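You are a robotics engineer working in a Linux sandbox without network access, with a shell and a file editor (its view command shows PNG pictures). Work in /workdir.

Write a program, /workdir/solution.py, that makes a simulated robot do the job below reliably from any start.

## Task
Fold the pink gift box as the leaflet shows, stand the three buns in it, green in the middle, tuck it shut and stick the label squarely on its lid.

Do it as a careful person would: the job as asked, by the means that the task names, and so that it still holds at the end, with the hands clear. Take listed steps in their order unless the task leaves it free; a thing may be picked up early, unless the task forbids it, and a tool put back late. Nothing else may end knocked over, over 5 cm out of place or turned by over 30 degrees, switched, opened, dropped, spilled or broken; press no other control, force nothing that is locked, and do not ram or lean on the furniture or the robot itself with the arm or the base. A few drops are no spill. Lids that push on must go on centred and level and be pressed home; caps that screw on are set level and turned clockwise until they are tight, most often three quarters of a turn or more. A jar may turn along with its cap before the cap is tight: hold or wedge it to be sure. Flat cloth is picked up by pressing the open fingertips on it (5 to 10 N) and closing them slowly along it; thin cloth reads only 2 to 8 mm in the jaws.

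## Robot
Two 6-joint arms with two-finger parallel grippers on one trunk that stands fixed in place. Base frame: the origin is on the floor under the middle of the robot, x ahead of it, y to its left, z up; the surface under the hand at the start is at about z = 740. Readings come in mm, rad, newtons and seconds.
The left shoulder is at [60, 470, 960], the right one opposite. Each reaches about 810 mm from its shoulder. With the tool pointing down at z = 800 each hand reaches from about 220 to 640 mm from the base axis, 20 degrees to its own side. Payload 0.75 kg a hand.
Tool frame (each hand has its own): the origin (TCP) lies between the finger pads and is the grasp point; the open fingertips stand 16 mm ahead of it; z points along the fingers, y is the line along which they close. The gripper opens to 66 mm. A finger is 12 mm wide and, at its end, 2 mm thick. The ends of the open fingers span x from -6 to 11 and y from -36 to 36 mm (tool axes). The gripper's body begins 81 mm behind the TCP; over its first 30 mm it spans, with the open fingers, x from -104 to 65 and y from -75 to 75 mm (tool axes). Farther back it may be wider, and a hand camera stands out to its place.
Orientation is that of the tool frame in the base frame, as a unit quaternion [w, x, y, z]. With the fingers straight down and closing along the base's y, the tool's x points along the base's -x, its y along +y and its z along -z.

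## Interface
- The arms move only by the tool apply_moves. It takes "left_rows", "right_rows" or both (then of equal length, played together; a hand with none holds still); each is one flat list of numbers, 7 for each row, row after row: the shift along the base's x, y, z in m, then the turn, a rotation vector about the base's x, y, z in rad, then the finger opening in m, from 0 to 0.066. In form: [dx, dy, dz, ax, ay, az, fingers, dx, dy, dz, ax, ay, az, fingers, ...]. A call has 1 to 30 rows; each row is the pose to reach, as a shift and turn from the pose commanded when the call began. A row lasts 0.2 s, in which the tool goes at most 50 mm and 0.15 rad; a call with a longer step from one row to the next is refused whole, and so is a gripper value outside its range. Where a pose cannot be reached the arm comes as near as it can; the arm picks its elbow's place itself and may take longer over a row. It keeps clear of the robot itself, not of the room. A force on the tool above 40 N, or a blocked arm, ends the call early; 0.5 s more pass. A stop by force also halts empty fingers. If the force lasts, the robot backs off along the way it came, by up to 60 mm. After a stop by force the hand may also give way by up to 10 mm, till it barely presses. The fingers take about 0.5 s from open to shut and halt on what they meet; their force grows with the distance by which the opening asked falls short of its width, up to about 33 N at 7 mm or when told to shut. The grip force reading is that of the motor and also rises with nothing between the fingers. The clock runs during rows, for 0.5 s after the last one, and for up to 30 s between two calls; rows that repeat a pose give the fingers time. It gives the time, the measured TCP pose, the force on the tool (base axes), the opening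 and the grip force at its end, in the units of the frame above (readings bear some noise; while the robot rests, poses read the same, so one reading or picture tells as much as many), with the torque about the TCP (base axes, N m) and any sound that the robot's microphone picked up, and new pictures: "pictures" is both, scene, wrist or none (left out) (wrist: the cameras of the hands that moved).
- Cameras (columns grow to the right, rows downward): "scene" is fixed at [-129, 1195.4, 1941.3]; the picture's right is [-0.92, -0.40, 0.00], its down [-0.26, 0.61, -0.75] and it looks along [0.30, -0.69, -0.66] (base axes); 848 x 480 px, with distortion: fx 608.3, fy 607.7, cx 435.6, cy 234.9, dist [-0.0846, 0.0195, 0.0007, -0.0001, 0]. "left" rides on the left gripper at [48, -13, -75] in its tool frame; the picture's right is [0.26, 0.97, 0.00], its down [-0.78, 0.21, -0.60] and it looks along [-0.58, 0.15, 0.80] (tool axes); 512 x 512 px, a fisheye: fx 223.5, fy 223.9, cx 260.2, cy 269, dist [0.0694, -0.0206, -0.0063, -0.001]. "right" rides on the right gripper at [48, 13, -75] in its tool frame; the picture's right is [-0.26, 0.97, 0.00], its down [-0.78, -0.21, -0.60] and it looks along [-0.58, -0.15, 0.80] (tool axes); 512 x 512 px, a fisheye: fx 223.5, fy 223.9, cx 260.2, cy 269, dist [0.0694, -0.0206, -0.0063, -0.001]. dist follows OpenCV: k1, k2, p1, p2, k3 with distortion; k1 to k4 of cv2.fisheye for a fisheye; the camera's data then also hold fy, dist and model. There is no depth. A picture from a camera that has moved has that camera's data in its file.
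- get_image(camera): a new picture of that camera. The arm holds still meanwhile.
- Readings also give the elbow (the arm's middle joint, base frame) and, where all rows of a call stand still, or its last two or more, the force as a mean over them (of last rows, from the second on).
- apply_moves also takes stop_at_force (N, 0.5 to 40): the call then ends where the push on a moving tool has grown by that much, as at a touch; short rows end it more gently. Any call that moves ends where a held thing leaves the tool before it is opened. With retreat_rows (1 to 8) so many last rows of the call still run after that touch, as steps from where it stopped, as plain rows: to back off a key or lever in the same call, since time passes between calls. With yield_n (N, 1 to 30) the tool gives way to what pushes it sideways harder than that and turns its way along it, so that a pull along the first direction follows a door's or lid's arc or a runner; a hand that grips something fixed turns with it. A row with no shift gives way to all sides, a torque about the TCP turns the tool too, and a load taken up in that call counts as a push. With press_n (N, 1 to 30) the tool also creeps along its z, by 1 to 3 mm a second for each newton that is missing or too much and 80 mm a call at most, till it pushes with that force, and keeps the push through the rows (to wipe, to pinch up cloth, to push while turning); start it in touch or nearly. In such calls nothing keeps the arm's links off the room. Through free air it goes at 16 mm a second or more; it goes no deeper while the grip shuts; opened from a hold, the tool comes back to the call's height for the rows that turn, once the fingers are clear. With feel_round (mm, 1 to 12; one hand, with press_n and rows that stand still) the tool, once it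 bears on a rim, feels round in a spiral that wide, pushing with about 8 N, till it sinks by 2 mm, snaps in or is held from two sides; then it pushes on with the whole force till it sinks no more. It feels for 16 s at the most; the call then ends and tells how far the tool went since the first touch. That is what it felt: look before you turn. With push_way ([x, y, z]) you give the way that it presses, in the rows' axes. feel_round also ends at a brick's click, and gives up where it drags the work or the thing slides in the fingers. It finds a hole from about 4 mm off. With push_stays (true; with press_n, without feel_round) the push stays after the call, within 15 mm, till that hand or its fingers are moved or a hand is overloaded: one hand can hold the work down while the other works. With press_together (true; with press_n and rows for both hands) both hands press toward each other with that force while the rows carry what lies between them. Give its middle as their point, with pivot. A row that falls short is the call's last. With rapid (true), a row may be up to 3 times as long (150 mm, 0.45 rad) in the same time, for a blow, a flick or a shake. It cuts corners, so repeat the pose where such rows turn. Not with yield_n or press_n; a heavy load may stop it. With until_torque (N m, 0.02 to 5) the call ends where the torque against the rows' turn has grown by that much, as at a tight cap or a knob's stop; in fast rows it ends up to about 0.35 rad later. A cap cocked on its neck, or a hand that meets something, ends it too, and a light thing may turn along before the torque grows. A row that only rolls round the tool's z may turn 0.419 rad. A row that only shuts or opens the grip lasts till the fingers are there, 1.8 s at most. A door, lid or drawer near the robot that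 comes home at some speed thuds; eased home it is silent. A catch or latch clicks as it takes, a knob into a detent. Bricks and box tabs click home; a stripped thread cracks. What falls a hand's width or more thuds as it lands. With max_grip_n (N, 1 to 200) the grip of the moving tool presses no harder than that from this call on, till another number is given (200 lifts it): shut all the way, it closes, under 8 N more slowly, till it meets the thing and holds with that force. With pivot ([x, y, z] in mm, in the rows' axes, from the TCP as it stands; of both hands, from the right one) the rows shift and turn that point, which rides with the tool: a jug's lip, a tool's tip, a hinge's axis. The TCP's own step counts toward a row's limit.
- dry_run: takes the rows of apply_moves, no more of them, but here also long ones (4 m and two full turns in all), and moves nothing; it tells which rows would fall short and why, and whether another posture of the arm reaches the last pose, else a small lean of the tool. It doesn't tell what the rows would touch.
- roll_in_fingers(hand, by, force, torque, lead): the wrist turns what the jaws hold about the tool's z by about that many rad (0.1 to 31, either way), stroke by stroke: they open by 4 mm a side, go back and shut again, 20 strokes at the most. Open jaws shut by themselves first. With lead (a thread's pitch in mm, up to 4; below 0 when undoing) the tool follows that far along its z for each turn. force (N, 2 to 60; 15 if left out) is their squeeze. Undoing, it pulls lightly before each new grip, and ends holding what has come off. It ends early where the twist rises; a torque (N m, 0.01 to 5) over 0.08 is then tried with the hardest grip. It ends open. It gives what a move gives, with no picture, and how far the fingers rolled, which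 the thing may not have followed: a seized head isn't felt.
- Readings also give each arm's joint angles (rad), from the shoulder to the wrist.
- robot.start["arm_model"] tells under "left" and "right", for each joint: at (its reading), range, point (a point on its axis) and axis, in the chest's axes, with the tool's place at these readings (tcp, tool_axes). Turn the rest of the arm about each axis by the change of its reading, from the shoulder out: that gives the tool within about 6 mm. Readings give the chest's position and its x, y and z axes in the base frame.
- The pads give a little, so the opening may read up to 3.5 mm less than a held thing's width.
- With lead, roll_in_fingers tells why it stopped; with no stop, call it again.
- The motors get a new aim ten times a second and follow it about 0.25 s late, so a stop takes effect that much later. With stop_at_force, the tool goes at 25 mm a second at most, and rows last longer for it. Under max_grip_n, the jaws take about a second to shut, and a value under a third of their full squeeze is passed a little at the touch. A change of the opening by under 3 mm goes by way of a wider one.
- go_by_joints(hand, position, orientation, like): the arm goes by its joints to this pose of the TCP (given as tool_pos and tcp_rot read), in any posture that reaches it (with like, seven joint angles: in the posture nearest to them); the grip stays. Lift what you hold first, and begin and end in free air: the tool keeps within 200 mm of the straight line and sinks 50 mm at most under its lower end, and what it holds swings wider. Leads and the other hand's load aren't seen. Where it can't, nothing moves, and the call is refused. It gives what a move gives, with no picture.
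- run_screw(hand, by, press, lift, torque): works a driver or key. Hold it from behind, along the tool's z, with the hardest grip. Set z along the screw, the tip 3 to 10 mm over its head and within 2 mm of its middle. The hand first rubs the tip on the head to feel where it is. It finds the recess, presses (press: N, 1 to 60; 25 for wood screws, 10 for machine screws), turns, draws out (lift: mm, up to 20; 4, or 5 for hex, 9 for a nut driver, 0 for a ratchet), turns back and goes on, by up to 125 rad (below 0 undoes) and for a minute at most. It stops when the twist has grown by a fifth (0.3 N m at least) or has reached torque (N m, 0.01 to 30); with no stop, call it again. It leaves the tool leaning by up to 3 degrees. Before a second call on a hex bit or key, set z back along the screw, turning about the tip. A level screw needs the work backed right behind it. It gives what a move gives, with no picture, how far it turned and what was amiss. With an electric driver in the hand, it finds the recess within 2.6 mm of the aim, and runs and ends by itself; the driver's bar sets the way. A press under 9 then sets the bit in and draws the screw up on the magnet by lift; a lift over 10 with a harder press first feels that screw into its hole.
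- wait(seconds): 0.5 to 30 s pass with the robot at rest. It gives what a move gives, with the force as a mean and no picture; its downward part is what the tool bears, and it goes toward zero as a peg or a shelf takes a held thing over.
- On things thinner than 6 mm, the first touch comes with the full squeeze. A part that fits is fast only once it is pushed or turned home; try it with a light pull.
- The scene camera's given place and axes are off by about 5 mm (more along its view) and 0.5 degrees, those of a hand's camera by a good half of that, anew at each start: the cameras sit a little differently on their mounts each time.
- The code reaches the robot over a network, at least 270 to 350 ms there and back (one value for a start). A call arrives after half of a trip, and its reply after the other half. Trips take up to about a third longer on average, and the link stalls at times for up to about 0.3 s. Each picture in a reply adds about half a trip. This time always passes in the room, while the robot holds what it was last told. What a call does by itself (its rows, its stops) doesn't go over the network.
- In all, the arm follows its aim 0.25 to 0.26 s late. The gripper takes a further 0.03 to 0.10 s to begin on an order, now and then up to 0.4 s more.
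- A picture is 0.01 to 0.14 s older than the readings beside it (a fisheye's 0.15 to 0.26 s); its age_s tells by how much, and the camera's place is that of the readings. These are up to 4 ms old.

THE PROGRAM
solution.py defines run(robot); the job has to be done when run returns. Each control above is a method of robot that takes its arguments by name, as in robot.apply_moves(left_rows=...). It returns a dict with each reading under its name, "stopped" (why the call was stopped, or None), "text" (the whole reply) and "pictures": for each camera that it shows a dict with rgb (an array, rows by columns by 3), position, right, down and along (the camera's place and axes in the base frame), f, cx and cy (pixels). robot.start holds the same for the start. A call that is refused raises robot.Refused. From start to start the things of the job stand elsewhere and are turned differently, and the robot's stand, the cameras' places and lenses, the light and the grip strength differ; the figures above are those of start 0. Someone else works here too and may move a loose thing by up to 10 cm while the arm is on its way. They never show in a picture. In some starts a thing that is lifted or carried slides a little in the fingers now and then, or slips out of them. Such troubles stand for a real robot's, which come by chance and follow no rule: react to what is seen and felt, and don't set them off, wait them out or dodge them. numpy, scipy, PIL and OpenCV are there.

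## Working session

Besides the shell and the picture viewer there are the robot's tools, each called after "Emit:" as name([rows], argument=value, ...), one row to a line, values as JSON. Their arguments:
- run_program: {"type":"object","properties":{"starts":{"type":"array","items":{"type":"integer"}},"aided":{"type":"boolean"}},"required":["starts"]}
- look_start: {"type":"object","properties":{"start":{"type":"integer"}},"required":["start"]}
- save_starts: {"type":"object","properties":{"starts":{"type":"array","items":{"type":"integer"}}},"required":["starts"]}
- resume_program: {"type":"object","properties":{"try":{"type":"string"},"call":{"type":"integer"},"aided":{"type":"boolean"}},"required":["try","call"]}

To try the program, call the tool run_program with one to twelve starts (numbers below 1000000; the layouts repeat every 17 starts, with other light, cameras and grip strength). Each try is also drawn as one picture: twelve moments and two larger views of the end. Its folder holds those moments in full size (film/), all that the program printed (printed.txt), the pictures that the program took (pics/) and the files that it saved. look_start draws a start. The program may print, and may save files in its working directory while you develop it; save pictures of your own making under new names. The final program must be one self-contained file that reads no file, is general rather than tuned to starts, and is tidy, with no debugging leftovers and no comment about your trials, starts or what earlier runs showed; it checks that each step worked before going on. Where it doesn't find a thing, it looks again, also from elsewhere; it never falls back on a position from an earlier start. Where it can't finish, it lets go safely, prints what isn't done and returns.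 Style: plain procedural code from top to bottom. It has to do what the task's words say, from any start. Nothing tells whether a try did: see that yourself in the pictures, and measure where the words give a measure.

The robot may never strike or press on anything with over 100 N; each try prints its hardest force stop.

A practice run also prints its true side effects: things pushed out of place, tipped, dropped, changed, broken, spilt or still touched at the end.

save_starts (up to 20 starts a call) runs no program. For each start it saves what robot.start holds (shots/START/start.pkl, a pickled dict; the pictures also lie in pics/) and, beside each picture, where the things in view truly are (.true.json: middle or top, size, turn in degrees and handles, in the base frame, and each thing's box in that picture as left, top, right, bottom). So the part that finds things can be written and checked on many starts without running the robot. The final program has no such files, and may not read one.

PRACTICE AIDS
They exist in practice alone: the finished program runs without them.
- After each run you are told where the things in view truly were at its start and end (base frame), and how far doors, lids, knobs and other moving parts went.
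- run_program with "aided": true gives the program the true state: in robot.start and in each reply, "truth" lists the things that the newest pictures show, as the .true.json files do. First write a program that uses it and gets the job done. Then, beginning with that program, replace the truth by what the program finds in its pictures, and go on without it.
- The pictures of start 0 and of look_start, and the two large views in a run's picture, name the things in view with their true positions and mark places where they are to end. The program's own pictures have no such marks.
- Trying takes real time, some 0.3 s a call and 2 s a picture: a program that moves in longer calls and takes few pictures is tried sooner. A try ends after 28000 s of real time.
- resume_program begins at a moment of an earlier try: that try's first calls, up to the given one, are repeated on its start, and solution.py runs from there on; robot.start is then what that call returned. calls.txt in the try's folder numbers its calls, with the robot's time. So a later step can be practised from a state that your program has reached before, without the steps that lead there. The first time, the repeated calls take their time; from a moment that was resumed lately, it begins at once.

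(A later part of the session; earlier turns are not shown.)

```bash
cd /workdir && cat src/40_fold.py src/80_dev.py dev/e10.py dev/geom.py
```

```text
# ---------------------------------------------------------------- folding

def hold_down(hand, x, y, R, force=20, gap=66, above=70):
    """Press the card onto the table with the fingertips."""
    travel({hand: at(hand, (x, y, above), R, gap)})
    move(hand, at(hand, (x, y, 10)), at(hand, (x, y, 3)), at(hand, (x, y, 2.5), push=(0, 0, -force)))


def let_go(hand, rise=70):
    p, R = goal(hand)
    move(hand, pose(p), pose(p + 4 * UP), pose(p + rise * UP))


def pry(hand, hinge, out, length, camera, angle):
    """Lever a flat panel up: one fingertip stands on its crease, the other grips its edge."""
    way, hinge = vec(cos(out), sin(out), 0), vec(*hinge, 0)
    outer = 1 if grip_axes(0, 0, camera)[:, 1] @ way > 0 else -1

    def at_edge(lean, off, z, down=0, inward=0):
        return at(hand, hinge + way * (length + off) + UP * z, grip_axes(out, lean, camera), length,
                  -UP * down - way * inward, outer)

    def on_crease(lean, inward=0):
        return dict(at(hand, hinge + UP * 2.4, grip_axes(out, lean, camera), length,
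                       -UP * 12 - way * inward, -outer), gap=length - 20)

    travel({hand: at_edge(5, 6, 40)})
    move(hand, at_edge(5, 6, 8))
    move(hand, at_edge(5, 6, 3), at_edge(5, 5, 0), at_edge(5, 0, 0, 1, 3.5), at_edge(5, 0, 0, 3, 3.5),
         at_edge(2.2, 0, 0, 12, 3.5), speed=40)
    W[hand]["gap"] = length - 20
    reply = move(hand, *[on_crease(lean, 3.5) for lean in (2.2, 2.2, 2.2, 1.2, 0.2)],
                 *[on_crease(-lean) for lean in np.linspace(3, angle, int(angle / 5))], max_grip_n=9)
    where(hand, "pried")  # DEV
    W[hand]["gap"] = length + 4
    wide = min(length + 12, 66)
    move(hand, at(hand, hinge + UP * 4, grip_axes(out, -angle, camera), wide, finger=-outer),
         at(hand, hinge + UP * 45, grip_axes(out, 5 - angle, camera), wide, finger=-outer), max_grip_n=200)
    return reply[hand + "_finger_gap"] > length - 7


def on_panel(hand, name, folds, point, R=None, gap=None, push=(0, 0, 0), finger=0):
    """A waypoint that rides on a panel of the left half, mirrored for the right hand."""
    shift, P = panel_frame(name, folds)
    return with_folds(hand, folds, at(hand, shift + P @ vec(*point), None if R is None else P @ R, gap, P @ vec(*push), finger))  # DEV
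    return at(hand, shift + P @ vec(*point), None if R is None else P @ R, gap, P @ vec(*push), finger)


def slide(hand, place, x, y, R, gap=66):
    """Drag the card to another place with the fingertips on its floor."""
    hold_down(hand, x, y, R, 10, gap)
    path = []
    for W["place"] in np.linspace(W["place"], place, 5)[1:]:
        path.append(at(hand, (x, y, 2.5), R, push=(0, 0, -10)))
    move(hand, *path, *[at(hand, (x, y, 2.5), push=(0, 0, -f)) for f in (8, 6, 4, 2, 0)],
         at(hand, (x, y, 5)), at(hand, (x, y, 70)), speed=60)


# ---------------------------------------------------------------- DEV
import pickle, os, time, sys, traceback
np.set_printoptions(precision=1, suppress=True, linewidth=200)
LOG = []
_print = print
def print(*a, **k):
    with open('log.txt', 'a') as f: _print('[%d]' % DEV['n'], *a, **k, file=f)
def say(*a): _print(*a); print(*a)
DEV = dict(n=0, truth={}, t0=time.time())
class Spy:
    def __init__(s, robot): 
        s.r = robot; s.start = robot.start; s.Refused = robot.Refused
        for t in s.start.get('truth', []): DEV['truth'][t['name'].replace('pink gift box ', '')] = dict(t, n=-1)
    def __getattr__(s, name):
        def call(**k):
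            r = getattr(s.r, name)(**k)
            DEV['n'] += 1
            for t in r.get('truth', []): DEV['truth'][t['name'].replace('pink gift box ', '')] = dict(t, n=DEV['n'])
            extra = {a: b for a, b in r.items() if not a.startswith(('left_', 'right_', 'chest', 'left joints', 'right joints', 'stops so')) and a not in ('text', 'time_s', 'truth', 'pictures') and b}
            if extra: print(name, extra)
            with open('log.pkl', 'ab') as f: pickle.dump(dict(r, n=DEV['n'], call=name, arms={h: dict(W[h]) for h in HANDS}, place=W.get('place'), W={k: v for k, v in W.items() if k not in ('robot', 'reply', 'views')}), f)
            return r
        return call
def mark(name):
    pickle.dump(({k: v for k, v in W.items() if k != 'robot'}, DEV['n']), open('mark_%s.pkl' % name, 'wb'))
    print('MARK', name, 'call', DEV['n'], 't', W['reply']['time_s'], 'real', int(time.time() - DEV['t0']))
def restore(robot, path):
    d, DEV['n'] = pickle.load(open(path, 'rb')); W.update(d); W['robot'] = robot; take_reply(robot.start)
def short(n): return ''.join(w[0] for w in n.split()).upper()
def truth(tag=''):
    T = {k: v for k, v in DEV['truth'].items() if v['n'] == DEV['n']}
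    b = T.get('pink gift box')
    print(tag, b and (b['centre'], b['yaw'] + 90, b['tilt']), ' '.join('%s=%.0f' % (short(k), v['now']) for k, v in sorted(T.items()) if 'now' in v and abs(v['now']) > 0.7))
def run(robot):
    try: dev(Spy(robot))
    except Exception: say(traceback.format_exc()[-900:])
    print('real', int(time.time() - DEV['t0']))
def resume(robot, run, n):
    import glob
    with open(glob.glob('/workdir/runs/%s*' % run)[0] + '/log.pkl', 'rb') as f:
        while True:
            x = pickle.load(f)
            if x['n'] == n: break
    W.update(x.get('W') or pickle.load(open('/workdir/runs/006_start9/mark_cal.pkl', 'rb'))[0]); W.update(x['arms'], place=x['place'], robot=robot); DEV['n'] = n
    if DEV.get('fake'): robot.r.r = robot.start = dict(robot.start, **{k: v for k, v in x.items() if k not in ('pictures', 'arms', 'place', 'W', 'box', 'n', 'call')})
    take_reply(robot.start)
def true_place():
    b = DEV['truth']['pink gift box']; hs = [b['yaw'] + 90]
    for k, v in DEV['truth'].items():
        if v['n'] == b['n'] and (k.endswith('outer wall') or k in ('front wall', 'back wall')):
            h = np.degrees(np.arctan2(v['axis'][1], v['axis'][0])); hs.append(hs[0] + (h - hs[0] + 45) % 90 - 45)
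    return vec(b['centre'][0], b['centre'][1], np.mean(hs))
def tlocate():
    if DEV.get('fake'): return
    if 'toff' not in W: W['toff'] = W['place'] - true_place()
    W['place'] = true_place() + W['toff']
    W.setdefault('folds', {}).update({k: v['now'] for k, v in DEV['truth'].items() if 'now' in v and v['n'] == DEV['n']})
def where(hand, tag=''):
    o, B = box_frame(W['place']); m = vec(1, SIDE[hand], 1); r = lambda v: ' '.join('%.1f' % x for x in v)
    T = {k: v for k, v in DEV['truth'].items() if v['n'] == DEV['n']}; b = T.get('pink gift box'); old = DEV.setdefault('shown', {})
    ch = {k: v['now'] for k, v in T.items() if 'now' in v and abs(v['now'] - old.get(k, 0)) > 1.2}; old.update(ch)
    print(tag, hand[0], 'miss', r(m * (B.T @ (tip(hand)[0] - goal(hand)[0]))), 'F', r(m * (B.T @ vec(*W['reply'][hand + '_ft_force']))), 'g', W['reply'][hand + '_finger_gap'], '|',
          b and '%d %d %d h%d t%d' % (*b['centre'], b['yaw'] + 90, b['tilt']), ' '.join('%s=%.0f' % (short(k), v) for k, v in sorted(ch.items())))
def moving(*names): DEV['moving']=names
def peek(hand,tag=''):
    look(hand); tlocate(); where(hand,tag)
def locate(hand, tag=''):
    if hand: look(hand)
    tlocate(); where(hand or 'right', tag)
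def with_folds(hand, folds, point): return dict(point, folds={k.replace('left', hand): v for k, v in folds.items()})
def ear_pose(a,e,gap=0,back=0,psi=38,finger=0,F=0):
    R=rz(-psi)@grip_axes(90,90,180)
    return on_panel('right','left back ear',{'back wall':a,'left back ear':e},vec(74,124,1.45-(2 if finger else 0))-back*R[:,2],R,gap,(0,0,F),finger)
def dev(robot):
    restore(robot,'/workdir/runs/006_start9/mark_cal.pkl'); tlocate(); W['folds']={}
    park('left'); slide('right',vec(320,0,0),0,40,grip_axes(120,0,180))
    travel({'right':at('right',(30,180,100),DOWN,66)}); locate('right')
    hold_down('left',-5,60,grip_axes(95,40,95)); locate('right')
    pry('right',(70,99),90,48.7,180,33); locate('right'); mark('pry')
    moving('back','lid','flap')
    U=lambda x,y,z:at('right',(x,y,z),grip_axes(60,33,170),30,finger=1)
    travel({'right':U(78,158,40)})
    move('right',U(78,155,10),U(78,153,4.5),U(78,142,4.5),speed=60); where('right','under')
    move('right',U(78,139,13),U(77,132,22),ear_pose(0,62,30,finger=1),speed=40); where('right','raised')
    move('right',ear_pose(0,62,6,finger=1),ear_pose(0,62,0),hold=2); locate('right','pinched'); mark('pinch')
    E=lambda a:np.interp(a,(0,45,90,110),(62,38,0,-30))
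    a0=0
    for a in (20,45,70,90,110):
        move('right',*[ear_pose(b,E(b)) for b in np.linspace(a0,a,5)[1:]]); where('right',a); a0=a
    move('right',ear_pose(90,-20),ear_pose(75,0),ear_pose(75,0,25)); where('right','open')
    move('right',ear_pose(75,0,25,50)); locate('right'); mark('up')
    let_go('left',15); move('left',at('left',(-5,185,15),grip_axes(90,20,90)))
    move('left',at('left',(-5,185,3)),at('left',(-5,185,2.5),push=(0,0,-22))); locate('left')
    def P(a,y=90,off=2): return dict(on_panel('right','back wall',{'back wall':a},(98,y,-off),None,0),R=at('right',(0,0,0),grip_axes(np.interp(a,(60,150),(70,60)),np.interp(a,(60,100,150),(56,45,30)),np.interp(a,(60,150),(110,130))))['R'])
    travel({'right':P(40,175)}); move('right',P(40),P(55)); where('right','behind'); a0=55
    for a in (90,120,150):
        move('right',*[P(b) for b in np.linspace(a0,a,5)[1:]]); where('right',a); a0=a
    take_reply(robot.wait(seconds=8)); look('scene'); locate('left')
    move('right',*[P(b) for b in np.linspace(a0,70,7)[1:]]); where('right','released')
    move('right',P(70,190)); locate('right'); mark('back')
"""Convex stand-ins for the gripper, for offline clearance checks. Tip frame: origin at TIP, tool axes."""
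import numpy as np, itertools, cv2
from scipy.spatial import ConvexHull
def box(x,y,b): return np.array([(i-3,j,-k) for i in x for j in y for k in b],float)
def finger(s): return np.r_[box((-1.5,8),(0,2*s),(0,)),box((-20,20),(0,20*s),(45,)),box((-27,27),(0,28*s),(65,95))]
RAW={'f+':finger(1),'f-':finger(-1),'rail':box((-30,35),(-78,78),(95,115)),'eye':box((35,64),(-28,28),(88,112)),'cam':box((-110,-30),(-30,30),(110,155)),'body':box((-30,35),(-35,35),(115,240))}
def prep(v):
    h=ConvexHull(v); pts=[v]
    for a,b,c in v[h.simplices]:
        n=int(max(np.linalg.norm(a-b),np.linalg.norm(a-c))/14)+1
        pts.append(np.array([a+(b-a)*i/n+(c-a)*j/n for i in range(n+1) for j in range(n+1-i)]))
    return np.unique(h.equations.round(4),axis=0),np.unique(np.concatenate(pts).round(1),axis=0),v[h.simplices]
PARTS={k:prep(v) for k,v in RAW.items()}
def off(k,gap): return np.array([0,{'f+':1,'f-':-1}.get(k,0)*gap/2,0])
def clear(p,R,gap,pts):
    loc=(pts-p)@R
    return min((((loc-off(k,gap))@e[:,:3].T+e[:,3]).max(1).min(),k) for k,(e,_,_) in PARTS.items())
def cloud(p,R,gap): return {k:p+(c+off(k,gap))@R.T for k,(_,c,_) in PARTS.items()}
def panel_points(outline,step=4):
    lo,hi=outline.min(0),outline.max(0); o=outline.astype(np.float32)
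    P=[(x,y) for x in np.arange(lo[0],hi[0],step) for y in np.arange(lo[1],hi[1],step) if cv2.pointPolygonTest(o,(float(x),float(y)),False)>=0]
    for a,b in zip(outline,np.roll(outline,1,0)): P+=list(np.linspace(a,b,int(np.linalg.norm(a-b)/2)+2))
    return np.c_[np.array(P),np.full(len(P),1.45)]
```

```bash
cd /workdir && cat dev/fake.py dev/search.py dev/u.py; cat runs/015_start9/log.txt; ls runs/015_start9 runs/015_start9/*/; ls pics
```

```text
"""Kinematic stand-in for checking rows, reach and clearances offline."""
import sys, importlib.util, pickle, numpy as np, os, geom
spec=importlib.util.spec_from_file_location('s','/workdir/solution.py'); s=importlib.util.module_from_spec(spec); spec.loader.exec_module(s)
PP={k:geom.panel_points(v[3]) for k,v in s.PANELS.items()}
class Fake:
    class Refused(Exception): pass
    def __init__(f,start=9):
        f.start=pickle.load(open(f'/workdir/shots/{start}/start.pkl','rb')); f.r=dict(f.start); f.t=0; f.rows=[]
    def get_image(f,camera): return f.r
    def wait(f,seconds): f.t+=seconds; return f.r
    def apply_moves(f,**k):
        r=dict(f.r)
        for h in s.HANDS:
            if h+'_rows' not in k: continue
            A=np.array(k[h+'_rows']).reshape(-1,7); B=np.r_[np.zeros((1,7)),A]
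            for a,b in zip(B[:-1],B[1:]):
                assert s.norm(b[:3]-a[:3])<=0.05 and s.norm(s.turn_of(s.turn(b[3:6])@s.turn(a[3:6]).T))<=0.15,(h,a,b)
            q=s.W[h]['goal']; p,R=s.chain(h,q)[:2]; x,y,z,w=s.Rotation.from_matrix(R).as_quat()
            r[h+'_tool_pos']=p; r[h+'_tcp_rot']=[w,x,y,z]; r[h+'_joint angles']=np.insert(q,2,0); r[h+'_finger_gap']=A[-1,6]*1000
        f.t+=len(A)*0.2+0.85; r['time_s']=f.t; f.r=r; return r
real_play=s.play; real_plan=s.plan; ROWF={}
def plan(paths,speed):
    T=real_plan(paths,speed); ROWF.clear()
    for h,path in paths.items():
        k0=0; f0=s.DEV.get('lastf',{}).get(h,{})
        for k,pt in enumerate(path):
            k1=len(real_plan({g:p[:k+1] for g,p in paths.items()},speed)[h]); f=pt.get('folds',{})
            for i in range(k0,k1): ROWF[id(T[h][i][0])]={a:v+(f0.get(a,v)-v)*(1-(i+1-k0)/(k1-k0)) for a,v in f.items()}
            k0=k1; f0=f
        s.DEV.setdefault('lastf',{})[h]=f0
    return T
s.plan=plan
def play(tracks,hold=0,**o):
    W=s.W; worst={}
    def note(k,v,lim,row):
        if v<lim and v<worst.get(k,(1e9,))[0]: worst[k]=(v,row)
    n=max(len(t) for t in tracks.values())
    for i in range(n):
        pts={}
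        if 'place' in W and 'folds' in W:
            o_,B=s.box_frame(W['place']); folds=dict(W['folds'])
            for h in tracks:
                if tracks[h]: folds.update(ROWF.get(id(tracks[h][min(i,len(tracks[h])-1)][0]),{}))
            for k in PP:
                t,R=s.panel_frame(k,folds); P=o_+(t+PP[k]@R.T)@B.T
                if P[:,2].max()>745 and not any(m in k for m in s.DEV.get('moving',())): pts[k]=P
        st={h:(tracks[h][min(i,len(tracks[h])-1)][:2] if tracks.get(h) else (W[h]['goal'],W[h]['gap'])) for h in s.HANDS}
        po={h:(*s.tip_pose(h,st[h][0]),st[h][1]) for h in s.HANDS}; cl={h:geom.cloud(*po[h]) for h in s.HANDS}
        for k,c in cl['left'].items():
            d,k2=geom.clear(*po['right'],c); note('hands',d,20,'%d %s/%s'%(i,k,k2))
        for h in tracks:
            q=st[h][0]; note(h[0]+' q4',abs(q[4])*100,25,i); note(h[0]+' q2',q[2]*100,55,i); note(h[0]+' lim',100*min((q-s.Q_LOW).min(),(s.Q_HIGH-q).min()),12,i)
            for k,c in cl[h].items():
                note(h[0]+' table',c[:,2].min()-740,-1.5 if k[0]=='f' else 8,'%d %s'%(i,k))
                note(h[0]+' plate',np.maximum(c[:,0]-185,c[:,2]-838).min(),12,'%d %s'%(i,k))
                note(h[0]+' feeder',np.maximum(np.maximum(c[:,1]+258,c[:,2]-816),260-c[:,0]).min(),8,'%d %s'%(i,k))
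                note(h[0]+' leaflet',np.maximum((630+(c[:,2]-740)*0.45-c[:,0])*.9,np.abs(c[:,1]-60)-215).min(),10,'%d %s'%(i,k))
            for k,P in pts.items():
                d,k2=geom.clear(*po[h],P); note(h[0]+' '+s.short(k),d-1.45,-2.6 if k2[0]=='f' and any(k.endswith(m) for m in s.DEV.get('lastf',{}).get(h,{})) else 3,'%d %s'%(i,k2))
    if worst:
        fr=sys._getframe(1); names=[]
        while fr and fr.f_code.co_name!='run': 
            if fr.f_code.co_name not in ('move','move_both'): names.append('%s:%d'%(fr.f_code.co_name,fr.f_lineno-fr.f_code.co_firstlineno))
            fr=fr.f_back
        print(' ',s.DEV['n']+1,'<'.join(names[:2]),n,'rows:','; '.join('%s %.0f (%s)'%(k,*v) for k,v in worst.items()))
    return real_play(tracks,hold,**o)
s.play=play
if __name__=='__main__':
    os.makedirs('/tmp/fake',exist_ok=True); os.chdir('/tmp/fake'); os.system('rm -f log.*')
    s.camera_over_blank=lambda *a:None; s.fit_arms=lambda a,p:(p,[]); sb=s.search_blank; s.search_blank=lambda v: sb(v) if v['camera']=='scene' else None
    f=Fake(int(sys.argv[1]) if len(sys.argv)>1 else 9)
    def restore(robot,path):
        d,s.DEV['n']=pickle.load(open(path,'rb')); s.W.update(d); s.W['robot']=robot; f.r=dict(d['reply'],pictures=f.start['pictures'])
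    s.restore=restore; s.DEV['fake']=True
    s.run(f); print('fake ok',s.DEV['n'],'calls',int(f.t),'s',s.W.get('place'))
"""Search hand orientations (left-hand figures, mirrored for the right) along a list of (tip point, folds)."""
from u import *
import geom
PP={k:geom.panel_points(v[3],8)[::2] for k,v in PANELS.items()}
for h in HANDS: W[h]=dict(cal=np.zeros(18))
def box_points(folds,skip=()):
    out=[]
    for k in PP:
        t,R=panel_frame(k,folds); P=t+PP[k]@R.T
        if k not in skip: out.append(P[P[:,2]>4])
    return np.concatenate(out+[np.array([[0,0,-999.]])])
V={k:v for k,v in geom.RAW.items()}
def score(hands,point,R,gap,finger,pts,others=()):
    best=[]; qs=[]
    for hand in hands:
        P=at(hand,point,R,gap,finger=finger); q=joints_for(hand,P['p'],P['R'])
        if q is None: return -9,'reach',None
        qs.append(q)
        best+=[(abs(q[4])-0.2,'q4'),(q[2]-0.45,'q2'),(min((q-Q_LOW).min(),(Q_HIGH-q).min()),'lim')]
        c=np.concatenate([P['p']+(v+geom.off(k,gap))@P['R'].T for k,v in V.items()]); far=norm(c-P['p'])>45
        best+=[((c[far,2].min()-743)/100,'table'),(np.maximum(c[:,0]-190,c[:,2]-840).min()/100,'plate'),(np.maximum((630+(c[:,2]-740)*0.45-c[:,0])*.9,np.abs(c[:,1]-60)-215).min()/100,'leaf')]
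        if hand=='right':
            c=np.concatenate(list(geom.cloud(P['p'],P['R'],gap).values())); best+=[(np.maximum(c[:,1]+258,c[:,2]-816).min()/100,'feeder')]
    p=vec(*point)-finger*gap/2*R[:,1]; loc=(pts-p)@R; dist=norm(pts-point); loc=loc[dist>12]; dist=np.minimum(dist[dist>12],100)
    for k,(e,_,_) in geom.PARTS.items(): best.append(((((loc-geom.off(k,gap))@e[:,:3].T+e[:,3]).max(1)/dist).min(),k))
    return (*min(best),qs[0])
def search(hands,steps,gap=0,finger=0,cap=0.16,azs=range(-180,180,15),leans=(0,10,20,30,40,50,60,70),cams=range(-180,180,30),skip=(),turn_cost=0.03):
    G=[(a,l,c) for l in leans for a in (azs if l else (90,)) for c in cams]; Rs=[grip_axes(*g) for g in G]; S=[]
    for point,folds in steps:
        pts=box_points(folds,skip); S.append([score(hands,vec(*point),R,gap,finger,pts) for R in Rs])
    A=np.array([[x[0] for x in s] for s in S]); fixed=A.min(0)
    print(' fixed:',[(G[i],round(fixed[i],2)) for i in np.argsort(-fixed)[:4]])
    ids=[np.argsort(-a)[:max(60,int((a>cap).sum()))] for a in A]; ids=[i[a[i]>-9] for i,a in zip(ids,A)]
    Q=[np.array([S[k][i][2] for i in ids[k]]) for k in range(len(S))]; cost=np.maximum(cap-A[0][ids[0]],0); back=[]
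    for k in range(1,len(S)):
        T=cost[:,None]+turn_cost*((Q[k-1][:,None]-Q[k][None])**2).sum(2)*4; back.append(T.argmin(0)); cost=T.min(0)+np.maximum(cap-A[k][ids[k]],0)
    j=cost.argmin(); path=[j]
    for b in back[::-1]: path.append(b[path[-1]])
    for k,j in enumerate(path[::-1]): i=ids[k][j]; print('  ',np.round(steps[k][0]),G[i],'%.2f'%A[k][i],S[k][i][1],'(best %.2f)'%A[k].max(),np.round(S[k][i][2][3:],1))
def on(name,folds,point):
    t,R=panel_frame(name,folds); return t+R@vec(*point),folds
import pickle, glob, sys
from PIL import Image, ImageDraw
from sol import *
import sol, builtins
print=builtins.print; sol.print=print
def rdir(r): return r if '/' in str(r) else sorted(glob.glob('/workdir/runs/%s*'%r))[-1]
def logs(r=''):
    L={}
    with open(rdir(r)+'/log.pkl','rb') as f:
        while True:
            try: x=pickle.load(f); L[x['n']]=dict(L.get(x['n']-1,{}),**x) if x['call']=='get_image' else x
            except EOFError: return L
def usemark(r,name): W.update(pickle.load(open(rdir(r)+'/mark_%s.pkl'%name,'rb'))[0])
def sheet(ims,cols=3,path='/workdir/pics/a.png',size=None,names=None):
    ims=[i if isinstance(i,Image.Image) else Image.fromarray(np.ascontiguousarray(i)) for i in ims]
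    if size: ims=[i.resize((size,int(size*i.height/i.width)),Image.BICUBIC) for i in ims]
    w=max(i.width for i in ims); h=max(i.height for i in ims); cols=min(cols,len(ims))
    S=Image.new('RGB',(w*cols,h*((len(ims)+cols-1)//cols)))
    for k,i in enumerate(ims):
        S.paste(i,(w*(k%cols),h*(k//cols)))
        if names: ImageDraw.Draw(S).text((w*(k%cols)+3,h*(k//cols)+2),str(names[k]),fill=(255,255,0))
    S.save(path)
[14]  r miss 2.5 -0.6 0.3 F 3.2 -4.5 -0.7 g 66.0 | 335 -3 741 h0 t0 
[17]  r miss 1.8 -0.0 -0.1 F 1.4 -0.2 0.8 g 66.0 | 337 -6 741 h0 t0 
[21] pried r miss -1.3 -2.1 -0.3 F -9.2 9.5 21.6 g 47.4 | 337 -6 741 h0 t0 RBE=38
[23]  r miss 1.7 -0.4 -0.7 F 4.6 -7.0 -1.8 g 61.2 | 337 -6 741 h0 t0 RBE=14
[23] MARK pry call 23 t 72.0 real 33
[25] under r miss -1.7 0.9 -0.2 F -4.5 3.7 2.3 g 30.2 | 338 -6 741 h0 t0 
[26] raised r miss 2.4 4.4 -0.6 F -7.5 5.2 1.4 g 30.2 | 338 -6 741 h0 t0 RBE=56
[28] pinched r miss 3.5 1.0 1.3 F 8.6 -3.9 -0.8 g 1.8 | 338 -5 741 h1 t0 RBE=62
[28] MARK pinch call 28 t 82.2 real 44
[29] 20 r miss 2.2 2.4 1.3 F 5.5 -0.4 0.3 g 1.9 | 338 -5 741 h1 t0 BW=19 RBE=51
[30] 45 r miss 2.1 2.8 1.5 F 3.2 3.1 2.6 g 1.9 | 338 -5 741 h1 t0 BW=43 RBE=38
[31] 70 r miss 2.7 2.8 1.3 F -0.6 2.7 5.8 g 2.2 | 338 -5 741 h1 t0 BW=66 RBE=16
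[32] 90 r miss 2.8 2.8 1.4 F -1.6 2.4 5.8 g 2.5 | 338 -5 741 h1 t0 BW=85 RBE=1
[33] 110 r miss 4.3 5.8 -1.6 F 2.1 1.1 -3.6 g 6.0 | 338 -5 741 h0 t0 BW=93 RBE=-20
[34] open r miss 1.0 -0.0 0.1 F 3.8 -1.2 -3.4 g 25.0 | 337 -5 741 h0 t0 BW=49 RBE=12
[36]  r miss 0.7 -1.3 -0.5 F 2.6 -2.2 -3.1 g 25.0 | 337 -5 741 h0 t0 BW=44 RBE=4
[36] MARK up call 36 t 99.0 real 64
[40]  l miss -0.8 0.0 1.7 F -3.4 4.3 33.9 g 66.0 | 337 -5 742 h0 t0 LLW=-15
[42] behind r miss 5.5 4.9 0.0 F 5.9 -0.3 -2.6 g 0.0 | 338 -5 751 h0 t5 BW=48 LFE=4 LOW=4 RBE=20 RLW=-2
[43] 90 r miss 13.5 8.1 1.7 F 8.2 0.7 -2.5 g 0.0 | 338 -4 753 h0 t6 BW=65 LBE=-3 RBE=35 RLW=-8
[44] 120 r miss 23.7 14.4 3.5 F 10.1 1.5 0.3 g 0.0 | 334 -5 751 h-1 t5 BW=72 RBE=37 RLW=-12
[45] 150 r miss 23.0 15.0 5.9 F 3.0 8.5 6.0 g 0.0 | 333 -5 752 h-1 t5 BW=64 RBE=87 RLW=-2
[48]  l miss -1.4 0.6 1.8 F -0.2 0.7 29.5 g 66.0 | 334 -4 751 h-1 t5 RBE=84
[49] released r miss -1.4 0.2 -0.8 F -3.9 2.8 2.0 g 0.0 | 334 -5 742 h-1 t0 BW=26 LBE=-1 LFE=1 LOW=-0 RBE=117
[51]  r miss 1.3 -0.2 -1.1 F 3.1 -0.7 -2.4 g 0.0 | 334 -5 742 h-1 t0 RBE=61
[51] MARK back call 51 t 129.4 real 94
[51] real 94
runs/015_start9:
calls.txt
film
film.png
log.pkl
log.txt
mark_back.pkl
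mark_pinch.pkl
mark_pry.pkl
mark_up.pkl
pics
printed.txt
solution.py

runs/015_start9/film/:
00_34s.png
01_41s.png
02_57s.png
03_63s.png
04_70s.png
05_82s.png
06_89s.png
07_102s.png
08_108s.png
09_115s.png
10_125s.png
11_130s.png

runs/015_start9/pics/:
015_left.json
015_left.png
015_right.json
015_right.png
023_right.json
023_right.png
027_right.json
027_right.png
035_right.json
035_right.png
042_right.json
042_right.png
052_right.json
052_right.png
057_left.json
057_left.png
067_scene.json
067_scene.png
068_left.json
068_left.png
071_right.json
071_right.png
a.png
blank.png
leaf.png
scenes_a.png
scenes_b.png
```

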